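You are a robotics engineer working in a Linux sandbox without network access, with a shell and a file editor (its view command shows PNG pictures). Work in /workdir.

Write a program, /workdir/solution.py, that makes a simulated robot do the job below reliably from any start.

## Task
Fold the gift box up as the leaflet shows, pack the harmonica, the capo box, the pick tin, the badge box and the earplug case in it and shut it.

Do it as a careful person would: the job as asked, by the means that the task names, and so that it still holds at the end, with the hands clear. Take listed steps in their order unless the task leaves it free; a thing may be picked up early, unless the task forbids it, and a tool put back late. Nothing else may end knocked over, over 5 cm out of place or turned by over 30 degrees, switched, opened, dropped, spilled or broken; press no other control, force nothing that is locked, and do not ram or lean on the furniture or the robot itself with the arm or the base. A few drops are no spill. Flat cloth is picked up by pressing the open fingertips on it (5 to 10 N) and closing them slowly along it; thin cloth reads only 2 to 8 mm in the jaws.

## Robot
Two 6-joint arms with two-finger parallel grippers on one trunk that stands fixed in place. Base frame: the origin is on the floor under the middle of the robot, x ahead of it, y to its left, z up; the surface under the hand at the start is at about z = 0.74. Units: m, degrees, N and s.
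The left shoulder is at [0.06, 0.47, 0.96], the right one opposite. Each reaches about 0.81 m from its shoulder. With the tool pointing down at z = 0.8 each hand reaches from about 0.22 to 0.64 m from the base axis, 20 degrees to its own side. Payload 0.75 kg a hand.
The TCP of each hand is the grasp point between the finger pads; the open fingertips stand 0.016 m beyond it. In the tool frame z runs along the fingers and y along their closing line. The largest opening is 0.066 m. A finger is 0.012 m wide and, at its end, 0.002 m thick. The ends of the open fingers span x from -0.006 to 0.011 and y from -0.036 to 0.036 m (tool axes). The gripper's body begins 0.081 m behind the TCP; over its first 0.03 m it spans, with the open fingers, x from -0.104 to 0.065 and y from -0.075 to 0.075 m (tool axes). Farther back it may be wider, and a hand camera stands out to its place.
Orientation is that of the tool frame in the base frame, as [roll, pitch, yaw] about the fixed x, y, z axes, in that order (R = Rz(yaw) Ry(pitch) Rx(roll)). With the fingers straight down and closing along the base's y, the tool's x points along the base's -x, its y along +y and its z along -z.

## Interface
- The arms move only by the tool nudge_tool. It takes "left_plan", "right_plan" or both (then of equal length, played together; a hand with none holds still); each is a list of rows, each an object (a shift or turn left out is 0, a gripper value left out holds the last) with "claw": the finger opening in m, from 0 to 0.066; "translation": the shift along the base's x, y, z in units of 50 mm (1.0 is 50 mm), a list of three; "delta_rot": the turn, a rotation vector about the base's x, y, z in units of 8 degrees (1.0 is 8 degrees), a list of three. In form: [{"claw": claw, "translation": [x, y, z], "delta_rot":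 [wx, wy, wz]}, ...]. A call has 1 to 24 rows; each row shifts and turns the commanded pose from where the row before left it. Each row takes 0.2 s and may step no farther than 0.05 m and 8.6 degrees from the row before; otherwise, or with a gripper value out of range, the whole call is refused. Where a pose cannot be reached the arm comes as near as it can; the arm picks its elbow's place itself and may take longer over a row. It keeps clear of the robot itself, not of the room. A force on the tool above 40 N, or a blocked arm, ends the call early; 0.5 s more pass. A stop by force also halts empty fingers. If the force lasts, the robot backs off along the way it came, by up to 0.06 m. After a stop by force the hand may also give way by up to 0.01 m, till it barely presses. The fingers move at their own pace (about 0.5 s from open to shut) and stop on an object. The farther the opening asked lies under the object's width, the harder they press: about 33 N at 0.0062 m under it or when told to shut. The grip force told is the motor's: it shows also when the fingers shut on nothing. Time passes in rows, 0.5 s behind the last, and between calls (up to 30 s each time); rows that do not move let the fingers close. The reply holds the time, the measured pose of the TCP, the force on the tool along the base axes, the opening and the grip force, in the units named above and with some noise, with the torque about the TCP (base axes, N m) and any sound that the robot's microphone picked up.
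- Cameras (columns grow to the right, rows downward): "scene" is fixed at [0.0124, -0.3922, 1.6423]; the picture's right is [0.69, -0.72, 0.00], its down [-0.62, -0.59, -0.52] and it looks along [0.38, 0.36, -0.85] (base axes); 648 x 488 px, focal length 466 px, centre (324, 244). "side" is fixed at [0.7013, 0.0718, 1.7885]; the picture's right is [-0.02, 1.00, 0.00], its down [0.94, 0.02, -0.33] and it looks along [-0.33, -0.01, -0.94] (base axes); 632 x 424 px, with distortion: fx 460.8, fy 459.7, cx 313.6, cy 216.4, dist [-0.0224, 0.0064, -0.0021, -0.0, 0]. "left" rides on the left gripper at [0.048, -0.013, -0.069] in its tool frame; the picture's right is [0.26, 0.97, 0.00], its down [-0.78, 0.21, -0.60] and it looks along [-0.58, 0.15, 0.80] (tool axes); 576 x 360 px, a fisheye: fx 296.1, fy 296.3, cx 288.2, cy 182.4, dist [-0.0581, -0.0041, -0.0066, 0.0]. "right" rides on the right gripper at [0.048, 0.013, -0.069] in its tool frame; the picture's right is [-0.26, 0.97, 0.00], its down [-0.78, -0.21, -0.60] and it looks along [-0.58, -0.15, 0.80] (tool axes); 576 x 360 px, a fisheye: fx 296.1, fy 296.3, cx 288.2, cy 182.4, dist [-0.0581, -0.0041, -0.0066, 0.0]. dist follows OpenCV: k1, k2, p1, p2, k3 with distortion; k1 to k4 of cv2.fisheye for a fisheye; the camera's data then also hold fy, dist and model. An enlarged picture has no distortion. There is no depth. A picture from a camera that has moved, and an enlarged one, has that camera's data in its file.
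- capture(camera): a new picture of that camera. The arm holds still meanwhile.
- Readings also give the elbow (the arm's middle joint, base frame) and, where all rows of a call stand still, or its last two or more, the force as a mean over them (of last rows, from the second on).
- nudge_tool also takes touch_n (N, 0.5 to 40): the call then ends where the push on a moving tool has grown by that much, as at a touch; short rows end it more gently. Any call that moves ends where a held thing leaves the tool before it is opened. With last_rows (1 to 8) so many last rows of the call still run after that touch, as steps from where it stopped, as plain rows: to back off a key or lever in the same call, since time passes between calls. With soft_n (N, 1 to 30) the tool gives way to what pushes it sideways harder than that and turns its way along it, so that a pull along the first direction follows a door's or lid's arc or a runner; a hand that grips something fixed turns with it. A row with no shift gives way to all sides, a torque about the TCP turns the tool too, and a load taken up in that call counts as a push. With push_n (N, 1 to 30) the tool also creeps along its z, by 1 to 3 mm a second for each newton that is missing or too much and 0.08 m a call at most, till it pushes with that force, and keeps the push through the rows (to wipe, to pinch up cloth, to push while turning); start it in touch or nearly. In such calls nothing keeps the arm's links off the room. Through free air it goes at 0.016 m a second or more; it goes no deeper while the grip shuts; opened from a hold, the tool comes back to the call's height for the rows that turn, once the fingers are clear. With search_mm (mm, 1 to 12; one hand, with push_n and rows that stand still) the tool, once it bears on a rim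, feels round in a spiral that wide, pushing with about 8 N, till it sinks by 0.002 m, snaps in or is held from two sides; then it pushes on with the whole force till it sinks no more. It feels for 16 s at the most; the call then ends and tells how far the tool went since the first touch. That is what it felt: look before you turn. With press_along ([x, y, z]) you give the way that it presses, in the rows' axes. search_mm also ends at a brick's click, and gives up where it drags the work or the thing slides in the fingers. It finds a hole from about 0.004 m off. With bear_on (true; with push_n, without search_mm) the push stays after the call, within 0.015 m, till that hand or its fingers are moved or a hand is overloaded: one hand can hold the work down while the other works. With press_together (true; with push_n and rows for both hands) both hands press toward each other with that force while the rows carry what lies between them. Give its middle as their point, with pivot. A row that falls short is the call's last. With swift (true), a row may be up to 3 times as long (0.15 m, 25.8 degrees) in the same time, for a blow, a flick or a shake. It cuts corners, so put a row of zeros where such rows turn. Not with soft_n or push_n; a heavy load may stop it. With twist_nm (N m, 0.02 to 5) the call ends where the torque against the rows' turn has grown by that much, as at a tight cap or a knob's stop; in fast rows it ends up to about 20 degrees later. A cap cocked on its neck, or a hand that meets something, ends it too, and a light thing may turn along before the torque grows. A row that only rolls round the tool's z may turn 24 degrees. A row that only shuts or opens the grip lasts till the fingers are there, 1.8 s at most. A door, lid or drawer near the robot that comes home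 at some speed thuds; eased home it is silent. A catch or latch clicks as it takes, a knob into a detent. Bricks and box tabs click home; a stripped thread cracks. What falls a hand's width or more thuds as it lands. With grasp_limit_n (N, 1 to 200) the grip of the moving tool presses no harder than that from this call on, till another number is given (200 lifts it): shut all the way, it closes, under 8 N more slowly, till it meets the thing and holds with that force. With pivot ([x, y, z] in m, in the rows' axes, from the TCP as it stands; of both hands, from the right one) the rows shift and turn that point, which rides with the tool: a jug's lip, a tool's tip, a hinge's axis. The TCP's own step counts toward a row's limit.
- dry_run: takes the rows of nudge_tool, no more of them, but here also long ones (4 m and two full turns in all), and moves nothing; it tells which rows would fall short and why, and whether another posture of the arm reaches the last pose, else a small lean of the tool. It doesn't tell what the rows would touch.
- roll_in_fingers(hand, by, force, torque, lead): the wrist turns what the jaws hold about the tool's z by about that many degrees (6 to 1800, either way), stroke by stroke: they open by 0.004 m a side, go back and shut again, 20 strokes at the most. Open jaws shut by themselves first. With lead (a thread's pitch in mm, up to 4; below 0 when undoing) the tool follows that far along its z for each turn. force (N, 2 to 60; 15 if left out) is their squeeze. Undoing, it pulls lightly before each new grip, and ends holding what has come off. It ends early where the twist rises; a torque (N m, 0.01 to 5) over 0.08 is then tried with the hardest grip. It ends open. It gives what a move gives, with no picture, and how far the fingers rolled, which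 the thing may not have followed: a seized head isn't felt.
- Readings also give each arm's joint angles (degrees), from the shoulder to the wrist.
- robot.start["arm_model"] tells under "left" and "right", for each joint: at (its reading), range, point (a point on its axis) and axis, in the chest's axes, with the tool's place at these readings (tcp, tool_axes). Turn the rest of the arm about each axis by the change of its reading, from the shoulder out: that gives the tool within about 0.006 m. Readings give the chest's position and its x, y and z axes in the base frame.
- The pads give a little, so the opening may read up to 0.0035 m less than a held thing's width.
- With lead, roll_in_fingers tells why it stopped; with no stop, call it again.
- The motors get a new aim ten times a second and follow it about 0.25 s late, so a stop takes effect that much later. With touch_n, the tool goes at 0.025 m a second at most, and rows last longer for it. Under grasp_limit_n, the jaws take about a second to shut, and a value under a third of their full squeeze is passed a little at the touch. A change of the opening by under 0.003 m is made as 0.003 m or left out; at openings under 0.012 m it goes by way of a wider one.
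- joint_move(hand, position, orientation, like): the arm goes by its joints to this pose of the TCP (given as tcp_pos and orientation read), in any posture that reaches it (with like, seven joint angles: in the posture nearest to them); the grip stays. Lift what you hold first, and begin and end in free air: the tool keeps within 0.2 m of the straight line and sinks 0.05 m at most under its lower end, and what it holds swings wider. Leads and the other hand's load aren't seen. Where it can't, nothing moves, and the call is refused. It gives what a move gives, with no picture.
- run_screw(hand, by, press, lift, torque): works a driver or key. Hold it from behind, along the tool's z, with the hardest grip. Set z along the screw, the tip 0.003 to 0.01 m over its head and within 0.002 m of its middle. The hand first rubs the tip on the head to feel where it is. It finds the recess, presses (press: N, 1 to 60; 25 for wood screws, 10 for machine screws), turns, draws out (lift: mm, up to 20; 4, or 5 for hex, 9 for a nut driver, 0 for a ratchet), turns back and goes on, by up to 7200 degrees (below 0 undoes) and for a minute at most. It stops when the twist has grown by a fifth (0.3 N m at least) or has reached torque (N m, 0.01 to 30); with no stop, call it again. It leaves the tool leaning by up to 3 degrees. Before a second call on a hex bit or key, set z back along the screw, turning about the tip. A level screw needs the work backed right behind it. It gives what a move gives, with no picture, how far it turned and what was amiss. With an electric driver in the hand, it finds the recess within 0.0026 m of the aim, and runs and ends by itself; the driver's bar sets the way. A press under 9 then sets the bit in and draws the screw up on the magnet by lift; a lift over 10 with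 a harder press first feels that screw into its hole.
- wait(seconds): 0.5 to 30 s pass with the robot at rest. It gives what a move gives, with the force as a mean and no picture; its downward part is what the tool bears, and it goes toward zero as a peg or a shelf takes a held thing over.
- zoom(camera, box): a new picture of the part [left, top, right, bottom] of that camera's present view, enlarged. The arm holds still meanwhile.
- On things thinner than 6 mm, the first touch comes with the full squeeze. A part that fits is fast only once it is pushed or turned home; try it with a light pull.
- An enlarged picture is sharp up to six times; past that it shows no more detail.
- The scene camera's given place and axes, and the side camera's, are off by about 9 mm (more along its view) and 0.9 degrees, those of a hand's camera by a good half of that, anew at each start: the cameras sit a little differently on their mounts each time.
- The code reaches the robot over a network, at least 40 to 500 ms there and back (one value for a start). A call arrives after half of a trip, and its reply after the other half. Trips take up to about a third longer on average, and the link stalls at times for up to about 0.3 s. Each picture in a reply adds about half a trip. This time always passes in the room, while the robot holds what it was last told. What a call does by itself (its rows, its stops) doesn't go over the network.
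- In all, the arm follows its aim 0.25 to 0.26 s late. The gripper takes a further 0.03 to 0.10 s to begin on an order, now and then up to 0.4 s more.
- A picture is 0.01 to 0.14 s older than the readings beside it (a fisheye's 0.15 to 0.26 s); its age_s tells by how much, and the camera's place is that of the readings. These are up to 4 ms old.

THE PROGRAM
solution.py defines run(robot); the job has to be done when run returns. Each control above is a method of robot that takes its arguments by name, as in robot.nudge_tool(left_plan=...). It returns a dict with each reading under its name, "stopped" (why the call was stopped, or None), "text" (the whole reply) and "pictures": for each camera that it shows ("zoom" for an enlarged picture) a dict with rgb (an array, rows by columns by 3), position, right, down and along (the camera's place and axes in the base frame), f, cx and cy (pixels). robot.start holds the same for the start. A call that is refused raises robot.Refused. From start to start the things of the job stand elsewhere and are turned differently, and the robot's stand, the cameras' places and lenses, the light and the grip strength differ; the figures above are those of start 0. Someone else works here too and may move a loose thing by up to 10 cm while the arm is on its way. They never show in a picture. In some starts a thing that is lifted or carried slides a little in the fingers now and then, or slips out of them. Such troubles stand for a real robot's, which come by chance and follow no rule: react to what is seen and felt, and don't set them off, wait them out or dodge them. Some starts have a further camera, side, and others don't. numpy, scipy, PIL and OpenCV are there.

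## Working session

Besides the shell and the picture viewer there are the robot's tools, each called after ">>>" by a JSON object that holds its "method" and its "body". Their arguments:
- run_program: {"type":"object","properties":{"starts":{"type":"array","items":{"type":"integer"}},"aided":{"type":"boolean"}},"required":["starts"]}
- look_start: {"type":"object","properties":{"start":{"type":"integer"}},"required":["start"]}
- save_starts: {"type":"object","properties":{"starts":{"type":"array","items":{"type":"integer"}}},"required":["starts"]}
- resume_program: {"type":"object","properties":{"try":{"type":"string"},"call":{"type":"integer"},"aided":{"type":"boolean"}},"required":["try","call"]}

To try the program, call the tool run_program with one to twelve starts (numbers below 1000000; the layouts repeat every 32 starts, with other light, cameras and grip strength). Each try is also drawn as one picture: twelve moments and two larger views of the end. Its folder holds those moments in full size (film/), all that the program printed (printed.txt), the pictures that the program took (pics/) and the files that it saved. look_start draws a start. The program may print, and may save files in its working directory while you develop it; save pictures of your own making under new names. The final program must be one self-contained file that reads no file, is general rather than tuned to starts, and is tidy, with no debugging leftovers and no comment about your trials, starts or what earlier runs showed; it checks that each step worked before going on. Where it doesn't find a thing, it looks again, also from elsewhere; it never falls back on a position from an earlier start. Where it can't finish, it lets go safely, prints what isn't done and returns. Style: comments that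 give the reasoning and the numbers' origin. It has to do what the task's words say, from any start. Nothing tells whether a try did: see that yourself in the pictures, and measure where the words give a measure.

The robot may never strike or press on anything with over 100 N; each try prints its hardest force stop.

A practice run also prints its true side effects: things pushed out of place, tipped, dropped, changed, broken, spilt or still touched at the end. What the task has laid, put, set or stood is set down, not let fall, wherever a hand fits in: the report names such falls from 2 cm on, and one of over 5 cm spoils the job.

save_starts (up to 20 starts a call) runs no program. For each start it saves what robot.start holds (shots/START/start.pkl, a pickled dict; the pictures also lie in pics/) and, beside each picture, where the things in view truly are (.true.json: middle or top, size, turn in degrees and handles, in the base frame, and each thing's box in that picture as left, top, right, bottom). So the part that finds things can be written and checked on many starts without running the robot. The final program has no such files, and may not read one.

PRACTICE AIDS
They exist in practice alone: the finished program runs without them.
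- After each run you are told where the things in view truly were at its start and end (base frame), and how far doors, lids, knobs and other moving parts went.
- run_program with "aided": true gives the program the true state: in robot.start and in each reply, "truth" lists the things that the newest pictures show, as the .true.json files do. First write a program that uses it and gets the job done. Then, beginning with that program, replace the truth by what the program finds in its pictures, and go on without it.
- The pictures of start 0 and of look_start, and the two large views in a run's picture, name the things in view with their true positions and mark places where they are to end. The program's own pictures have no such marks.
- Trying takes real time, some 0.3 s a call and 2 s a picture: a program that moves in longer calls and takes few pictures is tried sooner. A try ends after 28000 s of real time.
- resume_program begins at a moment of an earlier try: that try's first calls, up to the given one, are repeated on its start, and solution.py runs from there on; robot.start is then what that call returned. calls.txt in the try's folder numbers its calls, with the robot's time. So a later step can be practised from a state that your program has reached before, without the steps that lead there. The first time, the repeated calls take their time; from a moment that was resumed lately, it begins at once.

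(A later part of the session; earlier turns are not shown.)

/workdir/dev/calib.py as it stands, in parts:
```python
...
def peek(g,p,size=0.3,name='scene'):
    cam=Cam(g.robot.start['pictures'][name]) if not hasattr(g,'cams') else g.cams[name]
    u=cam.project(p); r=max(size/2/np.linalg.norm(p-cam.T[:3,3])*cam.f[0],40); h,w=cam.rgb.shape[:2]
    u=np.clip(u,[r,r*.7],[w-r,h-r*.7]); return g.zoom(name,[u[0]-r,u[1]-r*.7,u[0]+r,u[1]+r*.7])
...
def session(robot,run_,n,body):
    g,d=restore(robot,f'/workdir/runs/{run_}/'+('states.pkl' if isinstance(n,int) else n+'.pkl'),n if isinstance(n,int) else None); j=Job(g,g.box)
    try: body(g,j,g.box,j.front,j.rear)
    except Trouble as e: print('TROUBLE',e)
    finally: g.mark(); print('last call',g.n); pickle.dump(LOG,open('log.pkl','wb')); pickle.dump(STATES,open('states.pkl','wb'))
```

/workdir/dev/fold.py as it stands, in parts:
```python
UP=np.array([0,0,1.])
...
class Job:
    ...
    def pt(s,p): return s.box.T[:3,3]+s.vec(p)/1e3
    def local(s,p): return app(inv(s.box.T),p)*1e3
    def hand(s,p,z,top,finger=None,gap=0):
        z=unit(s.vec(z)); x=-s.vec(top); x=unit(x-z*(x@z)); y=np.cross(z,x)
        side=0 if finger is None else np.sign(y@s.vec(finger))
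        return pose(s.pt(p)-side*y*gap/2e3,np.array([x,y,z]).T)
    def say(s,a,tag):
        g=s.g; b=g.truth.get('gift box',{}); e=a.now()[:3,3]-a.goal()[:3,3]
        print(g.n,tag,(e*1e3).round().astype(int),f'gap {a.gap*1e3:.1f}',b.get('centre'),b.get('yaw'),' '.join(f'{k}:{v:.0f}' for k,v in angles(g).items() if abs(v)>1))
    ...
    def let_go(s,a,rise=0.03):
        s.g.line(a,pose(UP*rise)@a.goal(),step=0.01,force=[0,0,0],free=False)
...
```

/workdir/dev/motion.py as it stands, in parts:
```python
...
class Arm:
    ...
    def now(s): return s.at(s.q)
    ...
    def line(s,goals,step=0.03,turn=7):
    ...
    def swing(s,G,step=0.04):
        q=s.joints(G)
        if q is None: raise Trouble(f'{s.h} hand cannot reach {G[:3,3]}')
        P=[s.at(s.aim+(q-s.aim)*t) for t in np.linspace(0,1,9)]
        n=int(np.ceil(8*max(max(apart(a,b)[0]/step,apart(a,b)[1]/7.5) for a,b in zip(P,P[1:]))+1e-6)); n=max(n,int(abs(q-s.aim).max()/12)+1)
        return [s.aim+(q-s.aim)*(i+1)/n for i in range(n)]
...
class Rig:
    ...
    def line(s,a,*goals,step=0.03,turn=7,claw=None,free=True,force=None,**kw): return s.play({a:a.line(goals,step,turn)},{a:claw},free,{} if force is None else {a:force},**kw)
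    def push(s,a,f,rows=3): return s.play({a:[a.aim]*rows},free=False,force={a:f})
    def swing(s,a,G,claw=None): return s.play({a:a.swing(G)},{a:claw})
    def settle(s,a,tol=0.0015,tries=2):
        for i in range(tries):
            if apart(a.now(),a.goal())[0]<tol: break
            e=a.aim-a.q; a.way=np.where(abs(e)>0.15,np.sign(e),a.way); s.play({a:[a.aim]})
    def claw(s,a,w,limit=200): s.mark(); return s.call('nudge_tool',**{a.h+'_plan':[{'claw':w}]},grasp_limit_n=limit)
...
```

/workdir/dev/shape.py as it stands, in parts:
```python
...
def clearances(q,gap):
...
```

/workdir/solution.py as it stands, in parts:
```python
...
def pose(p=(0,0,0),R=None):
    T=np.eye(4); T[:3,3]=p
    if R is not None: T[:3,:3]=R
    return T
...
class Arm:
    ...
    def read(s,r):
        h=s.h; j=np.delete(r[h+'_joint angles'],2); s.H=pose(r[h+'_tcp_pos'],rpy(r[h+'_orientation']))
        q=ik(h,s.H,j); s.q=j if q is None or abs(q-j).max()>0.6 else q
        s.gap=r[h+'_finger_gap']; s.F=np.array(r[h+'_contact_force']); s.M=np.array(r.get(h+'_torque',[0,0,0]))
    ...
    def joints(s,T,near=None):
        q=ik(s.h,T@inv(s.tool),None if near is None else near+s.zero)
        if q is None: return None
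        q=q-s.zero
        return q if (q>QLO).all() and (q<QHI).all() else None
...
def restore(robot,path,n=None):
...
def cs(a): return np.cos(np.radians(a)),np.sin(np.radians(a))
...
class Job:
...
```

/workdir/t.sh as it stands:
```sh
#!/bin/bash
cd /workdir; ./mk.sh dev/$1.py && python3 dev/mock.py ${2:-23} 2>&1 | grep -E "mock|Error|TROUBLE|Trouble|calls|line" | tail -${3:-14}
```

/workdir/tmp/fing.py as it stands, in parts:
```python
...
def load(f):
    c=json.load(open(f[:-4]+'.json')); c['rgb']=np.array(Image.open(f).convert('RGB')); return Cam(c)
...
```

```bash
cd /workdir && cat dev/geom.py dev/kin.py dev/vision.py dev/mock.py dev/shape.py mk.sh
```

```text
import numpy as np, cv2
from scipy.spatial.transform import Rotation as Rot
from scipy.optimize import least_squares
from scipy import ndimage
TABLE=0.74; THICK=0.003
def rpy(o): return Rot.from_euler('xyz',o,degrees=True).as_matrix()
def rv(v): return cv2.Rodrigues(np.radians(np.asarray(v,float)))[0]
def rvec(R): return np.degrees(Rot.from_matrix(R).as_rotvec())
def pose(p=(0,0,0),R=None):
    T=np.eye(4); T[:3,3]=p
    if R is not None: T[:3,:3]=R
    return T
def inv(T): return pose(-T[:3,:3].T@T[:3,3],T[:3,:3].T)
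def app(T,P): return np.asarray(P)@T[:3,:3].T+T[:3,3]
def about(p,v): R=rv(v); return pose(np.asarray(p)-R@p,R)
def mirror(P): return [(-x,y) for x,y in P[::-1]]
def both(P): return P+mirror(P)
_side=[(96.5,-74),(149.6,-74),(149.6,74),(96.5,74)]
_earb=[(100,73.3),(147.8,73.3),(147.8,113.6),(137.7,133.3),(100,133.3)]
_earf=[(x,-y) for x,y in _earb[::-1]]
_wing=[(91.8,136.5),(94,136.6),(101,138.3),(110,143.8),(119.3,154),(128,167.5),(137.2,185.4),(137.2,248.6),(91.8,266.9)]
_tab=[(37.6,-191.3),(68.6,-191.3),(71.3,-188.2),(35,-188.2)]
PANELS={ # name: parent, pivot, axis, outline (mm, counter-clockwise)
 'base':(None,None,None,both([(96.5,-76.5),(96.5,76.5)])),
 'side+':('base',(96.5,0),(0,-1),_side),'side-':('base',(-96.5,0),(0,1),mirror(_side)),
 'front ear+':('side+',(0,-73.3),(-1,0),_earf),'front ear-':('side-',(0,-73.3),(-1,0),mirror(_earf)),
 'back ear+':('side+',(0,73.3),(1,0),_earb),'back ear-':('side-',(0,73.3),(1,0),mirror(_earb)),
 'front':('base',(0,-76.5),(-1,0),both([(98.2,-131),(98.2,-76.5)])),
 'top':('front',(0,-129.5),(-1,0),both([(94,-136.4),(94,-129.5)])),
 'inner':('top',(0,-136.4),(-1,0),both([(90.7,-188.2),(94,-136.4)])),
 'tab+':('inner',(0,0),(1,0),_tab),'tab-':('inner',(0,0),(1,0),mirror(_tab)),
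 'back':('base',(0,76.5),(1,0),both([(96.7,76.5),(96.7,130.3)])),
 'lid':('back',(0,129.6),(1,0),both([(93,129.6),(93,273.6)])),
 'wing+':('lid',(91.8,0),(0,-1),_wing),'wing-':('lid',(-91.8,0),(0,1),mirror(_wing)),
 'flap':('lid',(0,272.7),(1,0),both([(87.5,272.7),(75.7,318)])),
}
class Cam:
    def __init__(s,c):
        s.T=pose(c['position'],Rot.from_matrix(np.array([c['right'],c['down'],c['along']]).T).as_matrix())
        s.f=np.array([c['f'],c.get('fy',c['f'])]); s.c=np.array([c['cx'],c['cy']]); s.k=np.array(c.get('dist',np.zeros(5)),float); s.fish=c.get('model')=='fisheye'
        s.rgb=c.get('rgb')
    def px(s,Q):
        Q=np.asarray(Q,float); k=s.k
        if s.fish:
            r=np.hypot(Q[...,0],Q[...,1])+1e-12; t=np.minimum(np.arctan2(r,Q[...,2]),1.35); t2=t*t
            m=Q[...,:2]*(t*(1+t2*(k[0]+t2*(k[1]+t2*(k[2]+t2*k[3]))))/r)[...,None]
        else:
            m=Q[...,:2]/np.maximum(Q[...,2:],1e-3); x,y=m[...,0],m[...,1]; r2=np.minimum(x*x+y*y,2); g=1+r2*(k[0]+r2*(k[1]+r2*k[4]))
            m=np.stack([x*g+2*k[2]*x*y+k[3]*(r2+2*x*x),y*g+k[2]*(r2+2*y*y)+2*k[3]*x*y],-1)
        return m*s.f+s.c
    def project(s,P,T=None): return s.px(app(inv(s.T if T is None else T),P))
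    def ray(s,uv):
        uv=np.asarray(uv,float); m=(uv-s.c)/s.f; k=s.k
        if s.fish:
            d=np.linalg.norm(m,axis=-1)+1e-12; t=d.copy()
            for _ in range(12):
                t2=t*t; t=np.minimum(d/(1+t2*(k[0]+t2*(k[1]+t2*(k[2]+t2*k[3])))),1.35)
            return np.concatenate([m*(np.sin(t)/d)[...,None],np.cos(t)[...,None]],-1)
        Q=np.concatenate([m,np.ones_like(m[...,:1])],-1)
        for _ in range(6): Q[...,:2]+=(uv-s.px(Q))/s.f
        return Q/np.linalg.norm(Q,axis=-1,keepdims=True)
def rz(a): c,s=np.cos(a),np.sin(a); return np.array([[c,-s,0],[s,c,0],[0,0,1]])
def ry(a): c,s=np.cos(a),np.sin(a); return np.array([[c,0,s],[0,1,0],[-s,0,c]])
L1=np.hypot(0.06,0.3); BEND=np.arctan2(0.06,0.3); L2=0.3; L3=0.1997
SH={'left':np.array([0.06,0.47,0.96]),'right':np.array([0.06,-0.47,0.96])}
SG={'left':np.array([-1,1,1,-1,1,-1.]),'right':np.ones(6)}
def fk(h,q,full=False):
    a=np.radians(q*SG[h]); W=rz(a[0]); E=SH[h]+W@ry(a[1]+BEND)[:,2]*L1; F=W@ry(a[1]+a[2]); C=E+F[:,2]*L2
    R4=F@rz(a[3]); R=R4@ry(a[4])@rz(a[5]); T=pose(C+R[:,2]*L3,R)
    if full: return T,np.array([[0,0,1],W[:,1],W[:,1],F[:,2],R4[:,1],R[:,2]])*SG[h][:,None],np.array([SH[h],SH[h],E,C,C,C])
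    return T
def ik(h,T,near=None):
    C=T[:3,3]-T[:3,2]*L3-SH[h]; d=np.linalg.norm(C)
    if d>L1+L2-1e-4: return None
    a0=np.arctan2(C[1],C[0]); up=np.arccos(C[2]/d)-np.arccos((L1*L1+d*d-L2*L2)/(2*L1*d))
    a1=up-BEND; a2=np.pi-np.arccos((L1*L1+L2*L2-d*d)/(2*L1*L2))+BEND
    M=(rz(a0)@ry(a1+a2)).T@T[:3,:3]
    q=np.degrees([a0,a1,a2,np.arctan2(M[1,2],M[0,2]),np.arccos(np.clip(M[2,2],-1,1)),np.arctan2(M[2,1],-M[2,0])])*SG[h]
    if near is not None:
        alt=q*[1,1,1,1,-1,1]+[0,0,0,180,0,180]
        q,alt=[near+(c-near+180)%360-180 for c in (q,alt)]
        if abs(alt-near).sum()<abs(q-near).sum(): q=alt
    return q
def gravity(h,q):
    T,ax,pt=fk(h,q,True)
    masses=[(1,0.79,pt[1]+(pt[2]-pt[1])*0.7),(2,0.32,pt[2]+(pt[4]-pt[2])*0.35),(3,0.41,pt[2]+(pt[4]-pt[2])*0.85),(4,0.12,app(T,[0,0,-0.155])),(5,0.85,app(T,[-0.02,0,-0.1]))]
    return np.array([sum(ax[j]@np.cross(c-pt[j],[0,0,-9.81*m]) for k,m,c in masses if k>=j) for j in range(6)])
def _prism(outline):
    V=np.array(outline)/1e3; D=np.roll(V,-1,0)-V; L=np.linalg.norm(D,axis=1); N=np.c_[D[:,1],-D[:,0],0*L]/L[:,None]
    planes=np.r_[np.c_[N,(N[:,:2]*V).sum(1)],[[0,0,1,THICK],[0,0,-1,0]]]
    S=[np.r_[v+d*t/l,0,n] for v,d,l,n in zip(V,D,L,N) if l>0.006 for t in np.linspace(0.002,l-0.002,max(2,int(l/0.004)))]
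    return planes,np.array(S)
PRISMS={n:_prism(p[3]) for n,p in PANELS.items()}
NAMES=list(PANELS)
class Box:
    def __init__(s,T,ang=None): s.T=T; s.ang=dict.fromkeys(PANELS,0.0); s.ang.update(ang or {})
    def but(s,ang): return Box(s.T,{**s.ang,**ang})
    def frames(s):
        F={'base':s.T}
        for n,(parent,p,a,_) in PANELS.items():
            if parent: F[n]=F[parent]@about([p[0]/1e3,p[1]/1e3,THICK/2],np.r_[a,0]*s.ang[n]) if s.ang[n] else F[parent]
        return F
    def at(s,x,y,z=0,panel='base'): return app(s.T if panel=='base' else s.frames()[panel],np.array([x,y,z])/1e3)
    def hits(s,o,D):
        out=[]
        for n,F in s.frames().items():
            P=PRISMS[n][0]; N=P[:,:3]@F[:3,:3].T; room=P[:,3]-N@(o-F[:3,3]); k=D@N.T; k[abs(k)<1e-9]=1e-9; t=room/k
            a=np.where(k<0,t,0).max(1); b=np.where(k>0,t,9).min(1); out.append(np.where(a<b,a,np.inf))
        return np.array(out)
    def outline(s,cam,T):
        """points of the silhouette: panel index, place in the flat blank, pixel, outward normal in the picture"""
        K=[];P=[];W=[];A=[];O=[]
        for i,(n,F) in enumerate(s.frames().items()):
            S=PRISMS[n][1]; c=app(inv(F),T[:3,3]); rim=((c-S[:,:3])*S[:,3:]).sum(1)>0
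            for z,face in ((THICK,c[2]>THICK),(0,c[2]<0)):
                E=S[rim!=face]; p=E[:,:3]+[0,0,z]; K+=[i]*len(p); P.append(p); W.append(app(F,p))
                A.append(np.cross([0,0,1],E[:,3:])@F[:3,:3].T); O.append((E[:,3:]+[0,0,1 if z else -1])@F[:3,:3].T)
        K=np.array(K); P,W,A,O=map(np.concatenate,(P,W,A,O))
        u=cam.project(W,T); t=cam.project(W+A*1e-4,T)-u; n=np.c_[t[:,1],-t[:,0]]; n/=np.linalg.norm(n,axis=1,keepdims=True)+1e-12
        n*=np.sign(((cam.project(W+O*1e-4,T)-u)*n).sum(1))[:,None]
        h,w=cam.rgb.shape[:2]; ok=(u>3).all(1)&(u<[w-4,h-4]).all(1)&((W-T[:3,3])@T[:3,2]>0.02)
        K,P,u,n=K[ok],P[ok],u[ok],n[ok]; ok=np.ones(len(K),bool)
        for d in (1,5): ok&=np.isinf(s.hits(T[:3,3],cam.ray(u+n*d)@T[:3,:3].T)).all(0)
        return K[ok],P[ok],u[ok],n[ok]
    def place(s,K,P):
        F=np.array(list(s.frames().values()))[K]; return np.einsum('nij,nj->ni',F[:,:3,:3],P)+F[:,:3,3]
def layers(cam):
    if not hasattr(cam,'lay'):
        im=cv2.GaussianBlur(cam.rgb.astype('f'),(0,0),0.8); R,G,B=im.transpose(2,0,1)
        red=(G<0.55*R)&(B<0.65*R)&(R>35); light=(G>0.64*R)&(G>0.45*np.percentile(G,90))
        cam.lay=np.dstack([G,red,light,R]).astype('f')
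    return cam.lay
def profiles(cam,u,n,reach):
    s=np.arange(-reach,reach+0.1,0.5); S=(u[:,None]+s[None,:,None]*n[:,None]).astype('f')
    return s,cv2.remap(layers(cam),S[...,0],S[...,1],cv2.INTER_LINEAR)
def peak(score,s):
    k=np.clip(score.argmax(1),1,score.shape[1]-2); i=np.arange(len(k)); a,b,c=score[i,k-1],score[i,k],score[i,k+1]
    return s[k]+np.clip(0.25*(a-c)/np.minimum(a-2*b+c,-1e-6),-.25,.25),(b>=a)&(b>=c)&(b>4)
def card_edges(cam,u,n,reach):
    s,p=profiles(cam,u,n,reach+5); g,red,light=p[...,0],p[...,1],p[...,2]
    off,ok=peak((g[:,11:-9]-g[:,9:-11])*(np.maximum(red[:,:-20],red[:,4:-16])>0.5)*(light[:,16:-4]>0.5),s[10:-10])
    return u+off[:,None]*n,ok
def camera_from_blank(cam,box,T0,reaches=(45,30,16,8,4,3)):
    T=T0; hub=app(T0,[0,0,0.1])
    def moved(x): return pose(x[:3])@about(hub,x[3:])@T0
    x=np.zeros(6)
    for reach in reaches:
        K,P,u,n=box.outline(cam,T)
        if len(K)<30: return None
        m,ok=card_edges(cam,u,n,reach)
        if ok.sum()<30: return None
        W=box.place(K,P)[ok]; m,n=m[ok],n[ok]
        r=least_squares(lambda x:np.r_[((cam.project(W,moved(x))-m)*n).sum(1)/max(reach/6,0.5),x[:3]/0.03,x[3:]/7],x,loss='cauchy',x_scale=[1e-3]*3+[.3]*3,xtol=1e-4)
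        x=r.x; T=moved(x)
    e=abs(r.fun[:-6])*0.5
    return T,hub,np.linalg.inv(r.jac.T@r.jac),(e<0.7).sum(),(e<0.7).mean()
def finger_outline(gap):
    P=[];D=[];C=[]
    for s in (1,-1):
        def pt(xs,outer,d): return np.array([5+0.18*d if xs>0 else -5-0.376*d,s*(gap*500-0.2+(1.95+0.47*d if outer else 0.106*d)),-d])/1e3
        for a,b,k in ((pt(1,1,1),pt(1,1,25),16),(pt(1,0,0)-[.001,0,0],pt(-1,0,0)+[.001,0,0],12),(pt(-1,0,1),pt(-1,0,30),16)):
            P+=list(np.linspace(a,b,k)); D+=[(b-a)*0.01]*k; C+=[[0,s*(gap/2+0.003),-0.012]]*k
    return np.array(P),np.array(D),np.array(C)
def camera_from_fingers(cams,gap,M0):
    P,D,C=finger_outline(gap); x=np.zeros(6)
    def moved(x): return pose(x[:3])@about(M0[:3,3],x[3:])@M0
    cam=cams[0]; best=Cam.__new__(Cam); best.__dict__.update({k:v for k,v in cam.__dict__.items() if k!='lay'})
    best.rgb=np.mean([c.rgb for c in cams],0)
    for reach in (35,25,15,8,4,3):
        M=moved(x); u=cam.project(P,M); t=cam.project(P+D,M)-u; n=np.c_[t[:,1],-t[:,0]]; n/=np.linalg.norm(n,axis=1,keepdims=True)
        n*=np.sign(((u-cam.project(C,M))*n).sum(1))[:,None]
        s,p=profiles(best,u,n,reach+1); g=p[...,3]; off,ok=peak(g[:,2:]-g[:,:-2],s[1:-1]); m=u+off[:,None]*n
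        r=least_squares(lambda x:np.r_[((cam.project(P,moved(x))-m)*n).sum(1)[ok]/max(reach/6,0.5),x[:3]/0.01,x[3:]/(0.5 if reach<10 else 0.05)],x,loss='cauchy',x_scale=[1e-3]*3+[.3]*3); x=r.x
    return moved(x),x,(abs(r.fun[:-6])<1.5).sum()/len(P)
def calibrate(shots,box,arms):
    """shots: (arm, q, camera in the blank's frame, hub, covariance)"""
    def unpack(x):
        B=pose([x[0]/1e3,x[1]/1e3,x[2]/1e3])@about(box.T[:3,3],[0,0,x[3]])@box.T
        return B,{a:(np.r_[x[4+11*i:9+11*i],0],pose(x[9+11*i:12+11*i]/1e3)@a.given@pose(R=rv(x[12+11*i:15+11*i]))) for i,a in enumerate(arms)}
    W=[np.linalg.cholesky(np.linalg.inv(c+np.diag([0.0005]*3+[0.12]*3)**2)).T for *_,c in shots]
    def errs(x):
        B,m=unpack(x); out=[]
        for a,q,C,hub,_ in shots:
            E=box.T@inv(B)@fk(a.h,q+m[a][0])@m[a][1]@inv(C); out.append(np.r_[app(E,hub)-hub,rvec(E[:3,:3])])
        return np.array(out)
    sd=np.r_[15,15,1,2,np.tile([3]*5+[12]*3+[3]*3,len(arms))]
    r=least_squares(lambda x:np.r_[np.ravel([w@e for w,e in zip(W,errs(x))])/2,x/sd/2],np.zeros(len(sd)),loss='soft_l1')
    return *unpack(r.x),errs(r.x),r.x

def refit(box,views,names=(),reaches=(24,12,6,3),sd=(8,8,3),sda=12,anchor=None):
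    """views: (cam, its pose). Moves the blank on the table and turns the named creases till its outline lies on the pictures' edges."""
    n0=3+len(names)
    def moved(x): return Box(pose([x[0]/1e3,x[1]/1e3,0])@about(box.T[:3,3],[0,0,x[2]])@box.T,{**box.ang,**{n:box.ang[n]+d for n,d in zip(names,x[3:])}})
    def eye(x,i): e=x[n0+6*i:n0+6*i+6]; return views[i][1]@pose(e[:3]/1e3,rv(e[3:]))
    prior=np.r_[sd,[sda]*len(names),[0.7,0.7,0.7,0.25,0.25,0.25]*len(views)]; x=np.zeros(len(prior))
    for reach in reaches:
        b=moved(x); seen=[]
        for i,(cam,_) in enumerate(views):
            K,P,u,n=b.outline(cam,eye(x,i))
            if len(K):
                m,ok=card_edges(cam,u,n,reach); seen.append((cam,i,K[ok],P[ok],m[ok],n[ok]))
        def res(x):
            b=moved(x); e=np.concatenate([((cam.project(b.place(K,P),eye(x,i))-m)*n).sum(1)/max(reach/6,0.7) for cam,i,K,P,m,n in seen]+[[]])
            return np.r_[np.sign(e)*np.sqrt(np.log1p(e*e)),x/prior]
        r=least_squares(res,x,xtol=1e-4,ftol=1e-4,x_scale=prior); x=r.x
    e=abs(r.fun[:-len(x)])
    b=moved(x)
    if anchor is not None:
        p=app(views[0][1]@inv(eye(x,0)),anchor)-anchor; b.T=pose([p[0],p[1],0])@b.T
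    return b,x[:n0],np.sqrt(np.diag(np.linalg.inv(r.jac.T@r.jac)))[:n0],int((e<1.25).sum()),len(e)
"""Kinematic stand-in for the robot: python3 dev/mock.py START  (runs solution.py)"""
import sys,pickle,runpy,json,glob,os,numpy as np
exec(open('/workdir/dev/geom.py').read()+open('/workdir/dev/kin.py').read()+open('/workdir/dev/shape.py').read())
SAG=np.array([0,0.17,0.08,0.9,0.5,0]); PLAY=np.array([0.21,1.1,0.54,0.12,0.37,0.26])
class Mock:
    class Refused(Exception): pass
    def __init__(s,n):
        s.start=pickle.load(open(f'/workdir/shots/{n}/start.pkl','rb')); T={}
        for f in glob.glob(f'/workdir/shots/{n}/pics/*.true.json'):
            for t in json.load(open(f))['things']: T[t['name']]=t
        s.start['truth']=list(T.values()); s.q={};s.cmd={};s.s={};s.gap={};s.t=0;s.n=0
        for h in ('left','right'):
            q=np.delete(s.start[h+'_joint angles'],2); s.q[h]=q; s.s[h]=q-SAG*gravity(h,q); s.cmd[h]=fk(h,s.s[h]); s.gap[h]=0.066
    def reply(s):
        s.n+=1; r={'stopped':None,'text':'','pictures':{},'time':s.t}
        for h,q in s.q.items():
            T=fk(h,q); r.update({h+'_tcp_pos':T[:3,3].tolist(),h+'_orientation':Rot.from_matrix(T[:3,:3]).as_euler('xyz',degrees=True).tolist(),h+'_joint angles':np.insert(q,2,0).tolist(),h+'_finger_gap':s.gap[h],h+'_contact_force':[0,0,0],h+'_grasp_force':0,h+'_mean force':[0,0,0]})
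        return r
    def nudge_tool(s,left_plan=None,right_plan=None,**kw):
        worst={}
        for i in range(len(left_plan or right_plan)):
          for h,P in (('left',left_plan),('right',right_plan)):
            for row in (P or [])[i:i+1]:
                t=np.array(row.get('translation',[0,0,0]))*0.05; w=np.array(row.get('delta_rot',[0,0,0]))*8
                assert np.linalg.norm(t)<=0.05 and np.linalg.norm(w)<=8.6 and len(P)<=24
                C=s.cmd[h]=pose(s.cmd[h][:3,3]+t,rv(w)@s.cmd[h][:3,:3]); qc=ik(h,C,s.q[h])
                assert qc is not None
                s.s[h]=np.clip(s.s[h],qc-PLAY,qc+PLAY); s.q[h]=s.s[h]+SAG*gravity(h,s.q[h]); s.gap[h]=row.get('claw',s.gap[h])
          for k,v in {**clearances(s.q,s.gap),**s.boxgaps()}.items():
              if v<0.015: worst[k]=min(worst.get(k,99),round(v*1e3))
          for h,q in s.q.items():
              if abs(q[4])<12: worst[h+' q5']=round(q[4])
              if q[2]<30: worst[h+' q3']=round(q[2])
        if worst: print('   ## mock call',s.n+1+getattr(s,'n0',0),worst)
        s.t+=0.5+0.2*len(left_plan or right_plan); return s.reply()
    def boxgaps(s):
        G=s.G; out={}
        if not G.get('STATES'): return out
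        d=pickle.loads(G['STATES'][max(G['STATES'])])
        if d['T'] is None: return out
        for n,F in G['Box'](d['T'],d['ang']).frames().items():
            P=G['PRISMS'][n][0]
            if abs(F[2,2])>0.999 and F[2,3]<0.745: continue
            for h in s.q:
                for a,(A,r) in arm_parts(h,s.q[h],s.gap[h]).items():
                    if a not in ('finger','upper'): out[f'{h[0]}{a}-{n}']=(app(inv(F),A)@P[:,:3].T-P[:,3]).max(1).min()-r+0.005
        return out
    def wait(s,seconds): s.t+=seconds; return s.reply()
    def capture(s,camera): s.n+=1; return {'text':'','stopped':None,'pictures':{camera:s.start['pictures'][camera]}}
    def zoom(s,camera,box): s.n+=1; return {'text':'','stopped':None,'pictures':{'zoom':s.start['pictures'][camera]}}
if __name__=='__main__':
    m=Mock(int(sys.argv[1])); G={}; exec(compile(open('/workdir/solution.py').read(),'solution.py','exec'),G); run=G['run']; m.G=run.__globals__; m.G['MOCK']=True; os.chdir('/workdir/tmp'); run(m); print('calls',m.n,'time',m.t)
from scipy.spatial import cKDTree
def _box(x0,x1,y0,y1,z0,z1,d=8):
    G=np.stack(np.meshgrid(*[np.linspace(a,b,int((b-a)/d)+2) for a,b in ((x0,x1),(y0,y1),(z0,z1))]),-1).reshape(-1,3)
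    return G[(G==[x0,y0,z0]).any(1)|(G==[x1,y1,z1]).any(1)]/1e3
BODY={'bar':_box(-22,22,-75,75,-111,-81),'d405':_box(-104,-20,-22,22,-135,-88),'fish':_box(20,65,-30,30,-100,-62),'motor':_box(-35,35,-35,35,-170,-111)}
def finger_pts(gap):
    P=[]
    for s in (1,-1):
        for d in np.arange(0,97,4.):
            e=min(d,55)
            for x in np.linspace(-5-0.376*e,5+0.18*min(d,70),5):
                for y in (0.106*e,1.9+0.47*e): P.append([x+3.4,s*(gap*500+y),16-d])
    return np.array(P)/1e3
def arm_parts(h,q,gap):
    T,ax,pt=fk(h,q,True); parts={k:(app(T,v),0) for k,v in BODY.items()}; parts['finger']=(app(T,finger_pts(gap)),0)
    parts['wrist']=(np.linspace(pt[4],app(T,[0,0,-0.17]),4),0.035); parts['forearm']=(np.linspace(pt[2],pt[4],30),0.03); parts['upper']=(np.linspace(pt[1],pt[2],30),0.04)
    return parts
def clearances(q,gap):
    P={h:arm_parts(h,q[h],gap[h]) for h in q}; out={}
    for a,(A,ra) in P['left'].items():
        t=cKDTree(A)
        for b,(B,rb) in P['right'].items():
            if np.linalg.norm(A.mean(0)-B.mean(0))<0.33: out[f'L{a}-R{b}']=t.query(B,distance_upper_bound=0.12)[0].min()-ra-rb
    for h in P:
        for a,(A,r) in P[h].items():
            if a!='upper': out[f'{h[0]}{a}-platform']=np.hypot(np.maximum(A[:,0]-0.17,0),np.maximum(A[:,2]-0.835,0)).min()-r
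            if a!='finger': out[f'{h[0]}{a}-table']=A[:,2].min()-r-0.743
            out[f'{h[0]}{a}-leaflet']=(0.60-A[:,0]+np.maximum(A[:,2]-0.74,0)*0.2+10*(abs(A[:,1])>0.3)+10*(A[:,2]>0.98)).min()-r
    return out
#!/bin/bash
cd /workdir; cat dev/geom.py dev/kin.py dev/motion.py dev/vision.py dev/calib.py dev/fold.py "$@" > solution.py
```

```bash
cd /workdir && ls runs | tail -8; ls runs/044_start23 runs/044_start23/pics runs/044_start23/film; cat runs/044_start23/printed.txt | tail -30; cat tmp/lb.py tmp/la.py; nproc; free -g
```

```text
037_start23
038_start23
039_start23
040_start23
041_start23
042_start23
043_start23
044_start23
runs/044_start23:
calls.txt
film
film.png
log.pkl
pics
printed.txt
solution.py
states.pkl

runs/044_start23/film:
00_300s.png
01_317s.png
02_357s.png
03_357s.png
04_388s.png
05_438s.png
06_472s.png
07_503s.png
08_531s.png
09_531s.png
10_560s.png
11_580s.png

runs/044_start23/pics:
231_right.json
231_right.png
259_right.json
259_right.png
277_zoom.json
277_zoom.png
189 relocate [3.3 0.6 0.2] sd [1.1 0.8 0.3] 231 243 off truth [ 2.8 -3.6] -0.1 {'side-': 92, 'side+': 96, 'inner': 31, 'front ear-': -22, 'front ear+': -43}
192 ear gripped [-2 -1 -5] gap 2.0 [0.395, -0.062, 0.742] -5.0 inner wall:30 -front ear:-15 -back ear:-22 -side:88 +back ear:-43
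194 ear over [1 1 0] gap 2.8 [0.395, -0.064, 0.742] -4.0 -front ear:143 -back ear:-22 -side:79 +back ear:-43 +side:96
196 ear back [ 0 -1 -1] gap 12.0 [0.395, -0.064, 0.742] -4.0 inner wall:30 -front ear:84 -back ear:-22 -side:86 +back ear:-43
198 ear free [ 1 -2 -1] gap 30.0 [0.395, -0.064, 0.742] -4.0 inner wall:30 -front ear:83 -back ear:-22 -side:86 +back ear:-43
201 ear gripped [ 2 -2  0] gap 2.0 [0.395, -0.064, 0.742] -4.0 inner wall:30 +front ear:-14 -back ear:-22 +back ear:-43 +side:88
203 ear over [0 1 0] gap 2.0 [0.395, -0.064, 0.741] -4.0 inner wall:30 +front ear:145 -back ear:-22 +back ear:-43 +side:86
205 ear back [ 0  1 -1] gap 12.0 [0.395, -0.064, 0.741] -4.0 inner wall:30 +front ear:84 -back ear:-22 +back ear:-43 +side:92
207 ear free [ 1 -1 -2] gap 30.0 [0.395, -0.064, 0.741] -4.0 inner wall:30 +front ear:84 -back ear:-22 +back ear:-43 +side:92
215 relocate [-2.6  2.   1.4] sd [1.3 0.8 0.2] 161 181 off truth [ 2.9 -3.7] 0.3 {'inner': 31}
219 roll [35. 11. 55. 33.] 45 0 [ 1 -2 -1] gap 0.0 [0.393, -0.06, 0.741] -3.0 inner wall:59 wall top:11 front wall:32 +front ear:85 -front ear:83 -side:86 +back ear:-43 +side:90
220 roll (35, 11, 55, 33) 45 66 [0 1 0] gap 65.6 [0.393, -0.06, 0.741] -3.0 inner wall:53 wall top:9 front wall:39 +front ear:86 -front ear:83 -side:86 +back ear:-43 +side:89
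221 roll [50. 12. 57. 33.] 45 63 [ 1 -1 -1] gap 65.8 [0.393, -0.06, 0.741] -3.0 inner wall:52 wall top:9 front wall:55 +front ear:87 -front ear:84 -side:85 +back ear:-43 +side:89
222 roll [64. 13. 60. 33.] 45 53 [2 0 0] gap 55.6 [0.393, -0.06, 0.741] -3.0 inner wall:50 wall top:8 front wall:73 +front ear:88 -front ear:87 -side:85 +back ear:-43 +side:89
223 roll [74. 15. 65. 33.] 45 48 [2 1 1] gap 50.0 [0.393, -0.06, 0.741] -3.0 inner wall:53 wall top:9 front wall:84 +front ear:89 -front ear:89 -side:85 +back ear:-43 +side:89
224 roll [80. 20. 72. 33.] 45 45 [2 1 2] gap 47.4 [0.393, -0.06, 0.741] -3.0 inner wall:61 wall top:12 front wall:90 +front ear:90 -front ear:91 -side:85 +back ear:-43 +side:89
225 roll [83. 26. 82. 34.] 37 46 [4 2 6] gap 47.2 [0.393, -0.06, 0.741] -3.0 inner wall:78 wall top:14 front wall:90 +front ear:90 -front ear:91 -side:85 +back ear:-43 +side:89
226 roll [84. 33. 93. 36.] 22 40 [3 3 4] gap 41.2 [0.393, -0.06, 0.741] -3.0 inner wall:103 wall top:13 front wall:90 +front ear:90 -front ear:90 -side:85 +back ear:-43 +side:89
227 roll [ 85.  42. 106.  39.] 0 27 [3 3 5] gap 29.0 [0.393, -0.06, 0.741] -3.0 inner wall:127 wall top:12 front wall:90 +front ear:90 -front ear:90 -side:85 +back ear:-43 +side:89
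228 roll [ 86.  52. 118.  42.] 0 16 [3 4 8] gap 20.6 [0.393, -0.06, 0.741] -3.0 inner wall:126 wall top:31 front wall:90 +front ear:90 -front ear:90 -side:86 +back ear:-43 +side:89
229 roll [ 88.  60. 119.  42.] 0 10 [4 3 6] gap 12.8 [0.393, -0.06, 0.741] -3.0 inner wall:123 wall top:49 front wall:90 +front ear:90 -front ear:90 -side:87 +back ear:-43 +side:89
230 pinched [3 1 5] gap 9.2 [0.393, -0.06, 0.741] -3.0 inner wall:122 wall top:56 front wall:90 +front ear:90 -front ear:90 -side:88 +back ear:-43 +side:89
231 down [5 0 8] gap 9.0 [0.393, -0.06, 0.741] -3.0 inner wall:120 wall top:59 front wall:90 +front ear:90 -front ear:90 -side:88 +back ear:-43 +side:89
last call 232
import pickle,sys,numpy as np
exec(open('/workdir/dev/geom.py').read())
np.set_printoptions(precision=1,suppress=True,linewidth=200)
L=pickle.load(open(f'/workdir/runs/{sys.argv[1]}/log.pkl','rb')); S=pickle.load(open(f'/workdir/runs/{sys.argv[1]}/states.pkl','rb')); h=sys.argv[2]
for n,name,A,tr in L:
    if n in eval(sys.argv[3]):
        q,qc,aim,way,F,gap,T,M,t=A[h]; B=inv(pickle.loads(S[max(k for k in S if k<=n)])['T'])
        print(n,name[:5],f'gap {gap*1e3:.1f}','tips',app(B@T,[0,gap/2,0])*1e3,app(B@T,[0,-gap/2,0])*1e3,'z',(B@T)[:3,2].round(2)*10,'F',B[:3,:3]@F,'dq',q-aim,'q5 %.0f'%q[4])
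import pickle,sys
L=pickle.load(open(f'/workdir/runs/{sys.argv[1]}/log.pkl','rb'))
for n,name,A,tr in L:
    if n in eval(sys.argv[2]) and tr:
        d={t['name'][9:]:t['now'] for t in tr if 'now' in t}
        print(n,round(A['left'][8] or 0,1),[d.get(k) for k in sys.argv[3:]],end=' | ')
2
               total        used        free      shared  buff/cache   available
Mem:               3           0           3           0           0           3
Swap:              0           0           0
```

```bash
cd /workdir && python3 tmp/lb.py 044_start23 right "range(226,233)"; tail -12 runs/044_start23/calls.txt; python3 - <<'E'
import json,glob
for t in json.load(open(glob.glob('/workdir/shots/23/pics/*scene.true.json')[0]))['things']: print(t)
E
```

```text
226 nudge gap 41.2 tips [  3.3 -43.   47.9] [  3.1 -81.   32. ] z [ 0.   3.9 -9.2] F [-9.5 -7.9  5.4] dq [-0.2 -0.  -0.6  1.   0.2 -0.5] q5 35
227 nudge gap 29.0 tips [  2.7 -48.3  34.3] [  2.6 -77.3  33.9] z [  0.    0.1 -10. ] F [-10.2 -13.1   6.7] dq [-0.1 -0.3 -0.5  0.4  0.1 -0.1] q5 55
228 nudge gap 20.6 tips [  3.  -56.6  27.2] [  3.2 -77.2  26.9] z [  0.1   0.1 -10. ] F [ 2.2  4.2 14.7] dq [ 0.1 -0.7 -0.6 -0.   0.4 -0.5] q5 53
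229 nudge gap 12.8 tips [  3.5 -64.   22.7] [  3.6 -76.8  22.6] z [  0.1   0.1 -10. ] F [ 4.6  6.1 10.1] dq [-0.  -0.4 -0.7 -0.1  0.4 -0.2] q5 53
230 nudge gap 9.2 tips [  3.4 -67.6  21.4] [  3.4 -76.8  21.4] z [  0.1   0.  -10. ] F [-4.  -4.4 12. ] dq [-0.2 -0.4 -0.5 -0.1  0.5 -0.5] q5 53
231 nudge gap 9.0 tips [  5.  -67.8  15.5] [  5.  -76.8  15.5] z [  0.1   0.  -10. ] F [-6.7 -9.6 16.5] dq [-0.3 -0.7 -0.6 -0.3  0.8 -0.3] q5 52
232 zoom gap 9.0 tips [  5.  -67.8  15.5] [  5.  -76.8  15.5] z [  0.1   0.  -10. ] F [-6.7 -9.6 16.5] dq [-0.3 -0.7 -0.6 -0.3  0.8 -0.3] q5 52
221 564.4 s nudge_tool
222 566.4 s nudge_tool
223 567.8 s nudge_tool
224 569.2 s nudge_tool
225 570.6 s nudge_tool
226 572.0 s nudge_tool
227 573.4 s nudge_tool
228 575.5 s nudge_tool
229 577.4 s nudge_tool
230 578.7 s nudge_tool
231 579.9 s nudge_tool
232 580.0 s zoom
{'name': 'gift box', 'centre': [0.388, -0.06, 0.741], 'size': [0.193, 0.153, 0.003], 'yaw': -4.0, 'tilt': 0, 'foot_top_z': [0.74, 0.743], 'box': [329, 230, 393, 294]}
{'name': 'harmonica', 'centre': [0.428, -0.369, 0.75], 'size': [0.102, 0.027, 0.02], 'yaw': -20.0, 'tilt': 0, 'foot_top_z': [0.74, 0.76], 'box': [399, 189, 423, 214]}
{'name': 'gift box inside', 'top': [0.388, -0.059, 0.743], 'size': [0.166, 0.116], 'yaw': -4.0}
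{'name': 'capo box', 'centre': [0.598, -0.346, 0.75], 'size': [0.082, 0.036, 0.02], 'yaw': 98.0, 'tilt': 0, 'foot_top_z': [0.74, 0.76]}
{'name': 'pick tin', 'centre': [0.325, -0.477, 0.749], 'size': [0.056, 0.04, 0.018], 'yaw': 149.0, 'tilt': 0, 'foot_top_z': [0.74, 0.758], 'box': [450, 194, 468, 210]}
{'name': 'badge box', 'centre': [0.291, 0.298, 0.749], 'size': [0.072, 0.034, 0.018], 'yaw': 172.0, 'tilt': 0, 'foot_top_z': [0.74, 0.758], 'box': [261, 336, 277, 363]}
{'name': 'earplug case', 'centre': [0.473, 0.441, 0.75], 'size': [0.042, 0.042, 0.02], 'yaw': -24.0, 'tilt': 0, 'foot_top_z': [0.74, 0.76], 'box': [176, 331, 194, 349]}
{'name': 'gift box inner wall', 'centre': [0.375, -0.222, 0.741], 'handles': [[0.374, -0.24, 0.741]], 'moves': 'turns', 'axis': [-1.0, 0.07, 0.0], 'pivot': [0.377, -0.196, 0.741], 'now': -0.0, 'shut_open': [90.0, 0.0], 'box': [363, 215, 419, 257]}
{'name': 'gift box wall top', 'centre': [0.378, -0.193, 0.741], 'moves': 'turns', 'axis': [-1.0, 0.07, 0.0], 'pivot': [0.378, -0.19, 0.741], 'now': -0.0, 'shut_open': [90.0, 0.0], 'box': [362, 222, 407, 258]}
{'name': 'gift box front wall', 'centre': [0.38, -0.163, 0.741], 'moves': 'turns', 'axis': [-1.0, 0.07, 0.0], 'pivot': [0.382, -0.137, 0.741], 'now': -0.0, 'shut_open': [90.0, 0.0], 'box': [348, 222, 406, 267]}
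{'name': 'gift box right front ear', 'centre': [0.503, -0.172, 0.741], 'handles': [[0.497, -0.194, 0.741]], 'moves': 'turns', 'axis': [-1.0, 0.07, 0.0], 'pivot': [0.506, -0.143, 0.741], 'now': -0.0, 'shut_open': [90.0, 0.0], 'box': [342, 214, 361, 230]}
{'name': 'gift box left front ear', 'centre': [0.257, -0.153, 0.741], 'handles': [[0.266, -0.177, 0.741]], 'moves': 'turns', 'axis': [-1.0, 0.07, 0.0], 'pivot': [0.259, -0.124, 0.741], 'now': -0.0, 'shut_open': [90.0, 0.0], 'box': [392, 259, 417, 278]}
{'name': 'gift box left back ear', 'centre': [0.273, 0.051, 0.741], 'handles': [[0.285, 0.073, 0.741]], 'moves': 'turns', 'axis': [1.0, -0.07, 0.0], 'pivot': [0.27, 0.022, 0.741], 'now': 0.0, 'shut_open': [90.0, 0.0], 'box': [336, 294, 364, 314]}
{'name': 'gift box left lid wing', 'centre': [0.291, 0.152, 0.741], 'handles': [[0.275, 0.166, 0.741]], 'moves': 'turns', 'axis': [0.07, 1.0, 0.0], 'pivot': [0.311, 0.147, 0.741], 'now': 0.0, 'shut_open': [90.0, 0.0], 'box': [302, 304, 335, 336]}
{'name': 'gift box left side', 'centre': [0.265, -0.051, 0.741], 'moves': 'turns', 'axis': [0.07, 1.0, 0.0], 'pivot': [0.291, -0.053, 0.741], 'now': 0.0, 'shut_open': [90.0, 0.0], 'box': [352, 268, 405, 305]}
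{'name': 'gift box back wall', 'centre': [0.395, 0.043, 0.741], 'moves': 'turns', 'axis': [1.0, -0.07, 0.0], 'pivot': [0.393, 0.016, 0.741], 'now': -0.0, 'shut_open': [90.0, 0.0], 'box': [319, 273, 351, 304]}
```

View /workdir/runs/044_start23/pics/277_zoom.png

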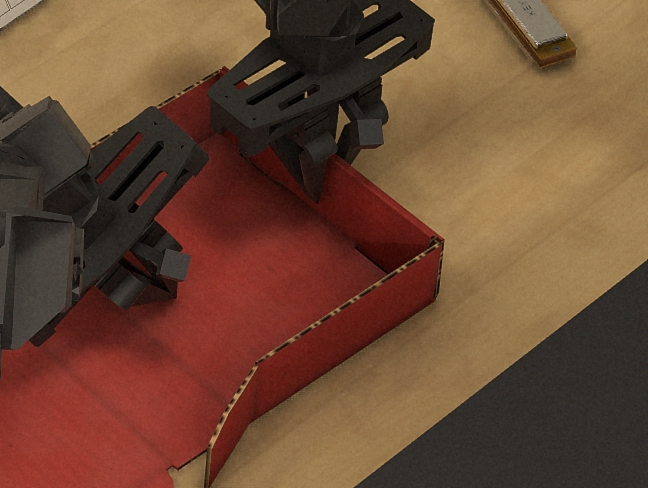

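```bash
cd /workdir && cat > dev/e17.py <<'E'
def body(g,j,box,F,B):
    box.ang.update({'front':90,'top':59,'inner':120,'front ear-':90,'front ear+':90})
    z=(0.62,-0.42,-1); top=(0,1,0)
    j.let_go(B,0.08)
    mid=j.local(F.now()[:3,3]); print('pinch at',mid)
    p=np.array([-62,mid[1]+3,59.])
    g.swing(B,j.hand(p+[-10,20,30],z,top)); g.line(B,j.hand(p+[0,0,8],z,top),step=0.01); g.settle(B); j.say(B,'over')
    g.line(B,j.hand(p,z,top),step=0.004,free=False); B.point=np.zeros(3); j.say(B,'on')
    for f in (10,16,22,28):
        g.push(B,-f*UP); j.say(B,f'push {f} {B.F.round()} {j.local(B.now()[:3,3]).round(1)}')
    peek(g,j.pt((0,-60,20)),0.4)
    j.let_go(B,0.03); j.say(B,'off'); g.claw(F,0.03); j.say(F,'open'); j.let_go(F,0.07); j.say(F,'free'); peek(g,j.pt((0,-60,20)),0.4)
def run(robot): session(robot,'044_start23',231,body)
E
./t.sh e17
```

```text
  File "/workdir/dev/mock.py", line 52, in <module>
    m=Mock(int(sys.argv[1])); G={}; exec(compile(open('/workdir/solution.py').read(),'solution.py','exec'),G); run=G['run']; m.G=run.__globals__; m.G['MOCK']=True; os.chdir('/workdir/tmp'); run(m); print('calls',m.n,'time',m.t)
  File "solution.py", line 527, in run
  File "solution.py", line 383, in session
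  File "solution.py", line 356, in restore
KeyError: 231
```

```bash
cd /workdir && sed -i "s/'044_start23',231/'044_start23',232/" dev/e17.py && ./t.sh e17
```

```text
TROUBLE left hand cannot reach [ 0.32 -0.11  0.83]
calls 1 time 2.1
```

```bash
cd /workdir && sed -i "s/top=(0,1,0)/top=(0,-1,0)/" dev/e17.py && ./t.sh e17
```

```text
   ## mock call 234 {'Ld405-Rmotor': 1, 'Ld405-Rwrist': 3, 'Lfinger-Rfish': 6}
   ## mock call 235 {'Lfinger-Rfish': 5}
   ## mock call 236 {'Lfinger-Rfish': 5}
   ## mock call 237 {'Lfinger-Rfish': 5}
   ## mock call 238 {'Lfinger-Rfish': 5}
   ## mock call 239 {'Lfinger-Rfish': 6}
   ## mock call 240 {'Lfinger-Rfish': 10, 'Lbar-Rfish': 14}
   ## mock call 241 {'Lbar-Rfish': 6, 'Lfinger-Rfish': 14}
   ## mock call 242 {'Lbar-Rfish': 3, 'lfish-side-': 14}
   ## mock call 244 {'Lbar-Rfish': 2, 'Lfinger-Rfish': 3}
   ## mock call 245 {'Lfinger-Rfish': 3}
   ## mock call 246 {'Lfinger-Rfish': 3, 'Lbar-Rfish': 6}
calls 15 time 17.499999999999996
```

```bash
cd /workdir && cat > tmp/s1.py <<'E'
import pickle,itertools
src=open('/workdir/solution.py').read()
exec(src); exec(open('/workdir/dev/shape.py').read())
class R: start=pickle.load(open('/workdir/shots/23/start.pkl','rb'))
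g,d=restore(R,'/workdir/runs/044_start23/states.pkl',232); j=Job(g,g.box); F,B=j.front,j.rear
out=[]
for fl in (0,0.25):
  qf=F.joints(j.hand((5,-73,15),(-fl,0,-1),(1,0,0)))
  for x,zx,zy,sp in itertools.product((-62,-72),(0.3,0.6,0.9),(-0.25,-0.42,-0.6),(-90,-60,-30,0,30,60,90,120,150,180,-150,-120)):
    T=j.hand((x,-70,59),(zx,zy,-1),(cs(sp)[0],cs(sp)[1],0)); q=B.joints(T)
    if q is None or B.joints(pose([0,0,0.03])@T) is None: continue
    c=clearances({'left':q,'right':qf},{'left':0,'right':0.009}); k=min(c,key=c.get)
    out.append((round(c[k]*1e3),fl,x,zx,zy,sp,k,q.round()))
for fl in (0,0.25):
  for sp in (-90,-60,-30,0,30,60,90,120,150,180,-150,-120):
    o=[o for o in out if o[1]==fl and o[5]==sp]
    if o: print(max(o,key=lambda o:o[0]))
E
python3 tmp/s1.py
```

```text
(17, 0, -72, 0.6, -0.25, -90, 'Lfinger-Rfish', array([ 75.,  57.,  50., -31.,  54.,  -8.]))
(13, 0, -72, 0.6, -0.25, -60, 'Lfinger-Rfish', array([ 74.,  57.,  50., -31.,  54.,  20.]))
(19, 0, -72, 0.9, -0.25, -30, 'Lfinger-Rfish', array([ 78.,  58.,  53., -46.,  54.,  62.]))
(22, 0, -72, 0.9, -0.25, 0, 'Lfinger-Rfish', array([ 77.,  57.,  55., -47.,  53., 103.]))
(19, 0, -72, 0.9, -0.42, 30, 'Lfinger-Rfish', array([ 76.,  52.,  66., -52.,  41., 145.]))
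(17, 0, -72, 0.9, -0.42, 60, 'lbar-platform', array([ 76.,  52.,  67., -53.,  40., 169.]))
(13, 0, -62, 0.9, -0.6, 90, 'Lfinger-Rfish', array([  74.,   50.,   74.,  -61.,   30., -162.]))
(15, 0, -72, 0.6, -0.25, 120, 'Lfinger-Rfish', array([  74.,   55.,   55.,  -32.,   50., -158.]))
(11, 0, -62, 0.6, -0.6, 150, 'Lfinger-Rfish', array([  71.,   48.,   73.,  -36.,   25., -111.]))
(9, 0, -62, 0.6, -0.25, 180, 'ld405-platform', array([ 74.,  57.,  52., -32.,  52., -91.]))
(14, 0, -72, 0.6, -0.6, -150, 'ld405-platform', array([ 72.,  48.,  73., -38.,  26., -49.]))
(16, 0, -72, 0.9, -0.6, -120, 'lbar-platform', array([ 76.,  50.,  73., -61.,  32.,  -4.]))
(34, 0.25, -72, 0.6, -0.6, -90, 'lbar-platform', array([ 72.,  48.,  72., -36.,  27.,  -3.]))
(34, 0.25, -72, 0.6, -0.25, -60, 'lbar-platform', array([ 74.,  57.,  50., -31.,  54.,  20.]))
(33, 0.25, -62, 0.9, -0.25, -30, 'Lfinger-Rfish', array([ 77.,  59.,  52., -46.,  54.,  60.]))
(40, 0.25, -72, 0.6, -0.25, 0, 'Lfinger-Rfish', array([ 74.,  56.,  52., -30.,  53.,  88.]))
(33, 0.25, -72, 0.6, -0.25, 30, 'Lfinger-Rfish', array([ 74.,  56.,  53., -31.,  52., 119.]))
(33, 0.25, -72, 0.6, -0.25, 60, 'Lfinger-Rfish', array([ 74.,  55.,  54., -31.,  51., 146.]))
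(23, 0.25, -62, 0.9, -0.6, 90, 'lbar-platform', array([  74.,   50.,   74.,  -61.,   30., -162.]))
(33, 0.25, -72, 0.6, -0.6, 120, 'lbar-platform', array([  71.,   47.,   75.,  -38.,   24., -148.]))
(15, 0.25, -62, 0.6, -0.25, 150, 'ld405-platform', array([  74.,   56.,   53.,  -32.,   51., -126.]))
(12, 0.25, -72, 0.3, -0.25, 180, 'Lfish-Rfish', array([  70.,   58.,   46.,  -12.,   58., -107.]))
(20, 0.25, -62, 0.6, -0.6, -150, 'ld405-platform', array([ 71.,  49.,  72., -36.,  26., -52.]))
(32, 0.25, -72, 0.6, -0.42, -120, 'lbar-platform', array([ 73.,  52.,  63., -34.,  39., -30.]))
```

```bash
cd /workdir && cat > dev/e17.py <<'E'
def body(g,j,box,F,B):
    box.ang.update({'front':90,'top':59,'inner':120,'front ear-':90,'front ear+':90})
    z=(0.6,-0.42,-1); top=(0,-1,0)
    g.line(F,j.hand((3,-73,12),(-0.25,0,-1),(1,0,0)),turn=4,free=False); j.say(F,'leant')
    j.let_go(B,0.08)
    mid=j.local(F.now()[:3,3]); print('pinch at',mid)
    p=np.array([-65,mid[1]+3,59.])
    g.swing(B,j.hand(p+[-10,20,30],z,top)); g.line(B,j.hand(p+[0,0,8],z,top),step=0.01); g.settle(B); j.say(B,'over')
    g.line(B,j.hand(p,z,top),step=0.004,free=False); B.point=np.zeros(3); j.say(B,'on')
    for f in (10,16,22,28):
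        g.push(B,-f*UP); j.say(B,f'push {f} {B.F.round()} {j.local(B.now()[:3,3]).round(1)}')
    peek(g,j.pt((0,-60,20)),0.4)
    j.let_go(B,0.01); g.line(B,j.hand(p+[-30,60,60],z,top)); j.say(B,'off'); g.claw(F,0.03); j.say(F,'open'); j.let_go(F,0.07); j.say(F,'free'); peek(g,j.pt((0,-60,20)),0.4)
def run(robot): session(robot,'044_start23',232,body)
E
./t.sh e17
```

```text
calls 17 time 19.499999999999996
```

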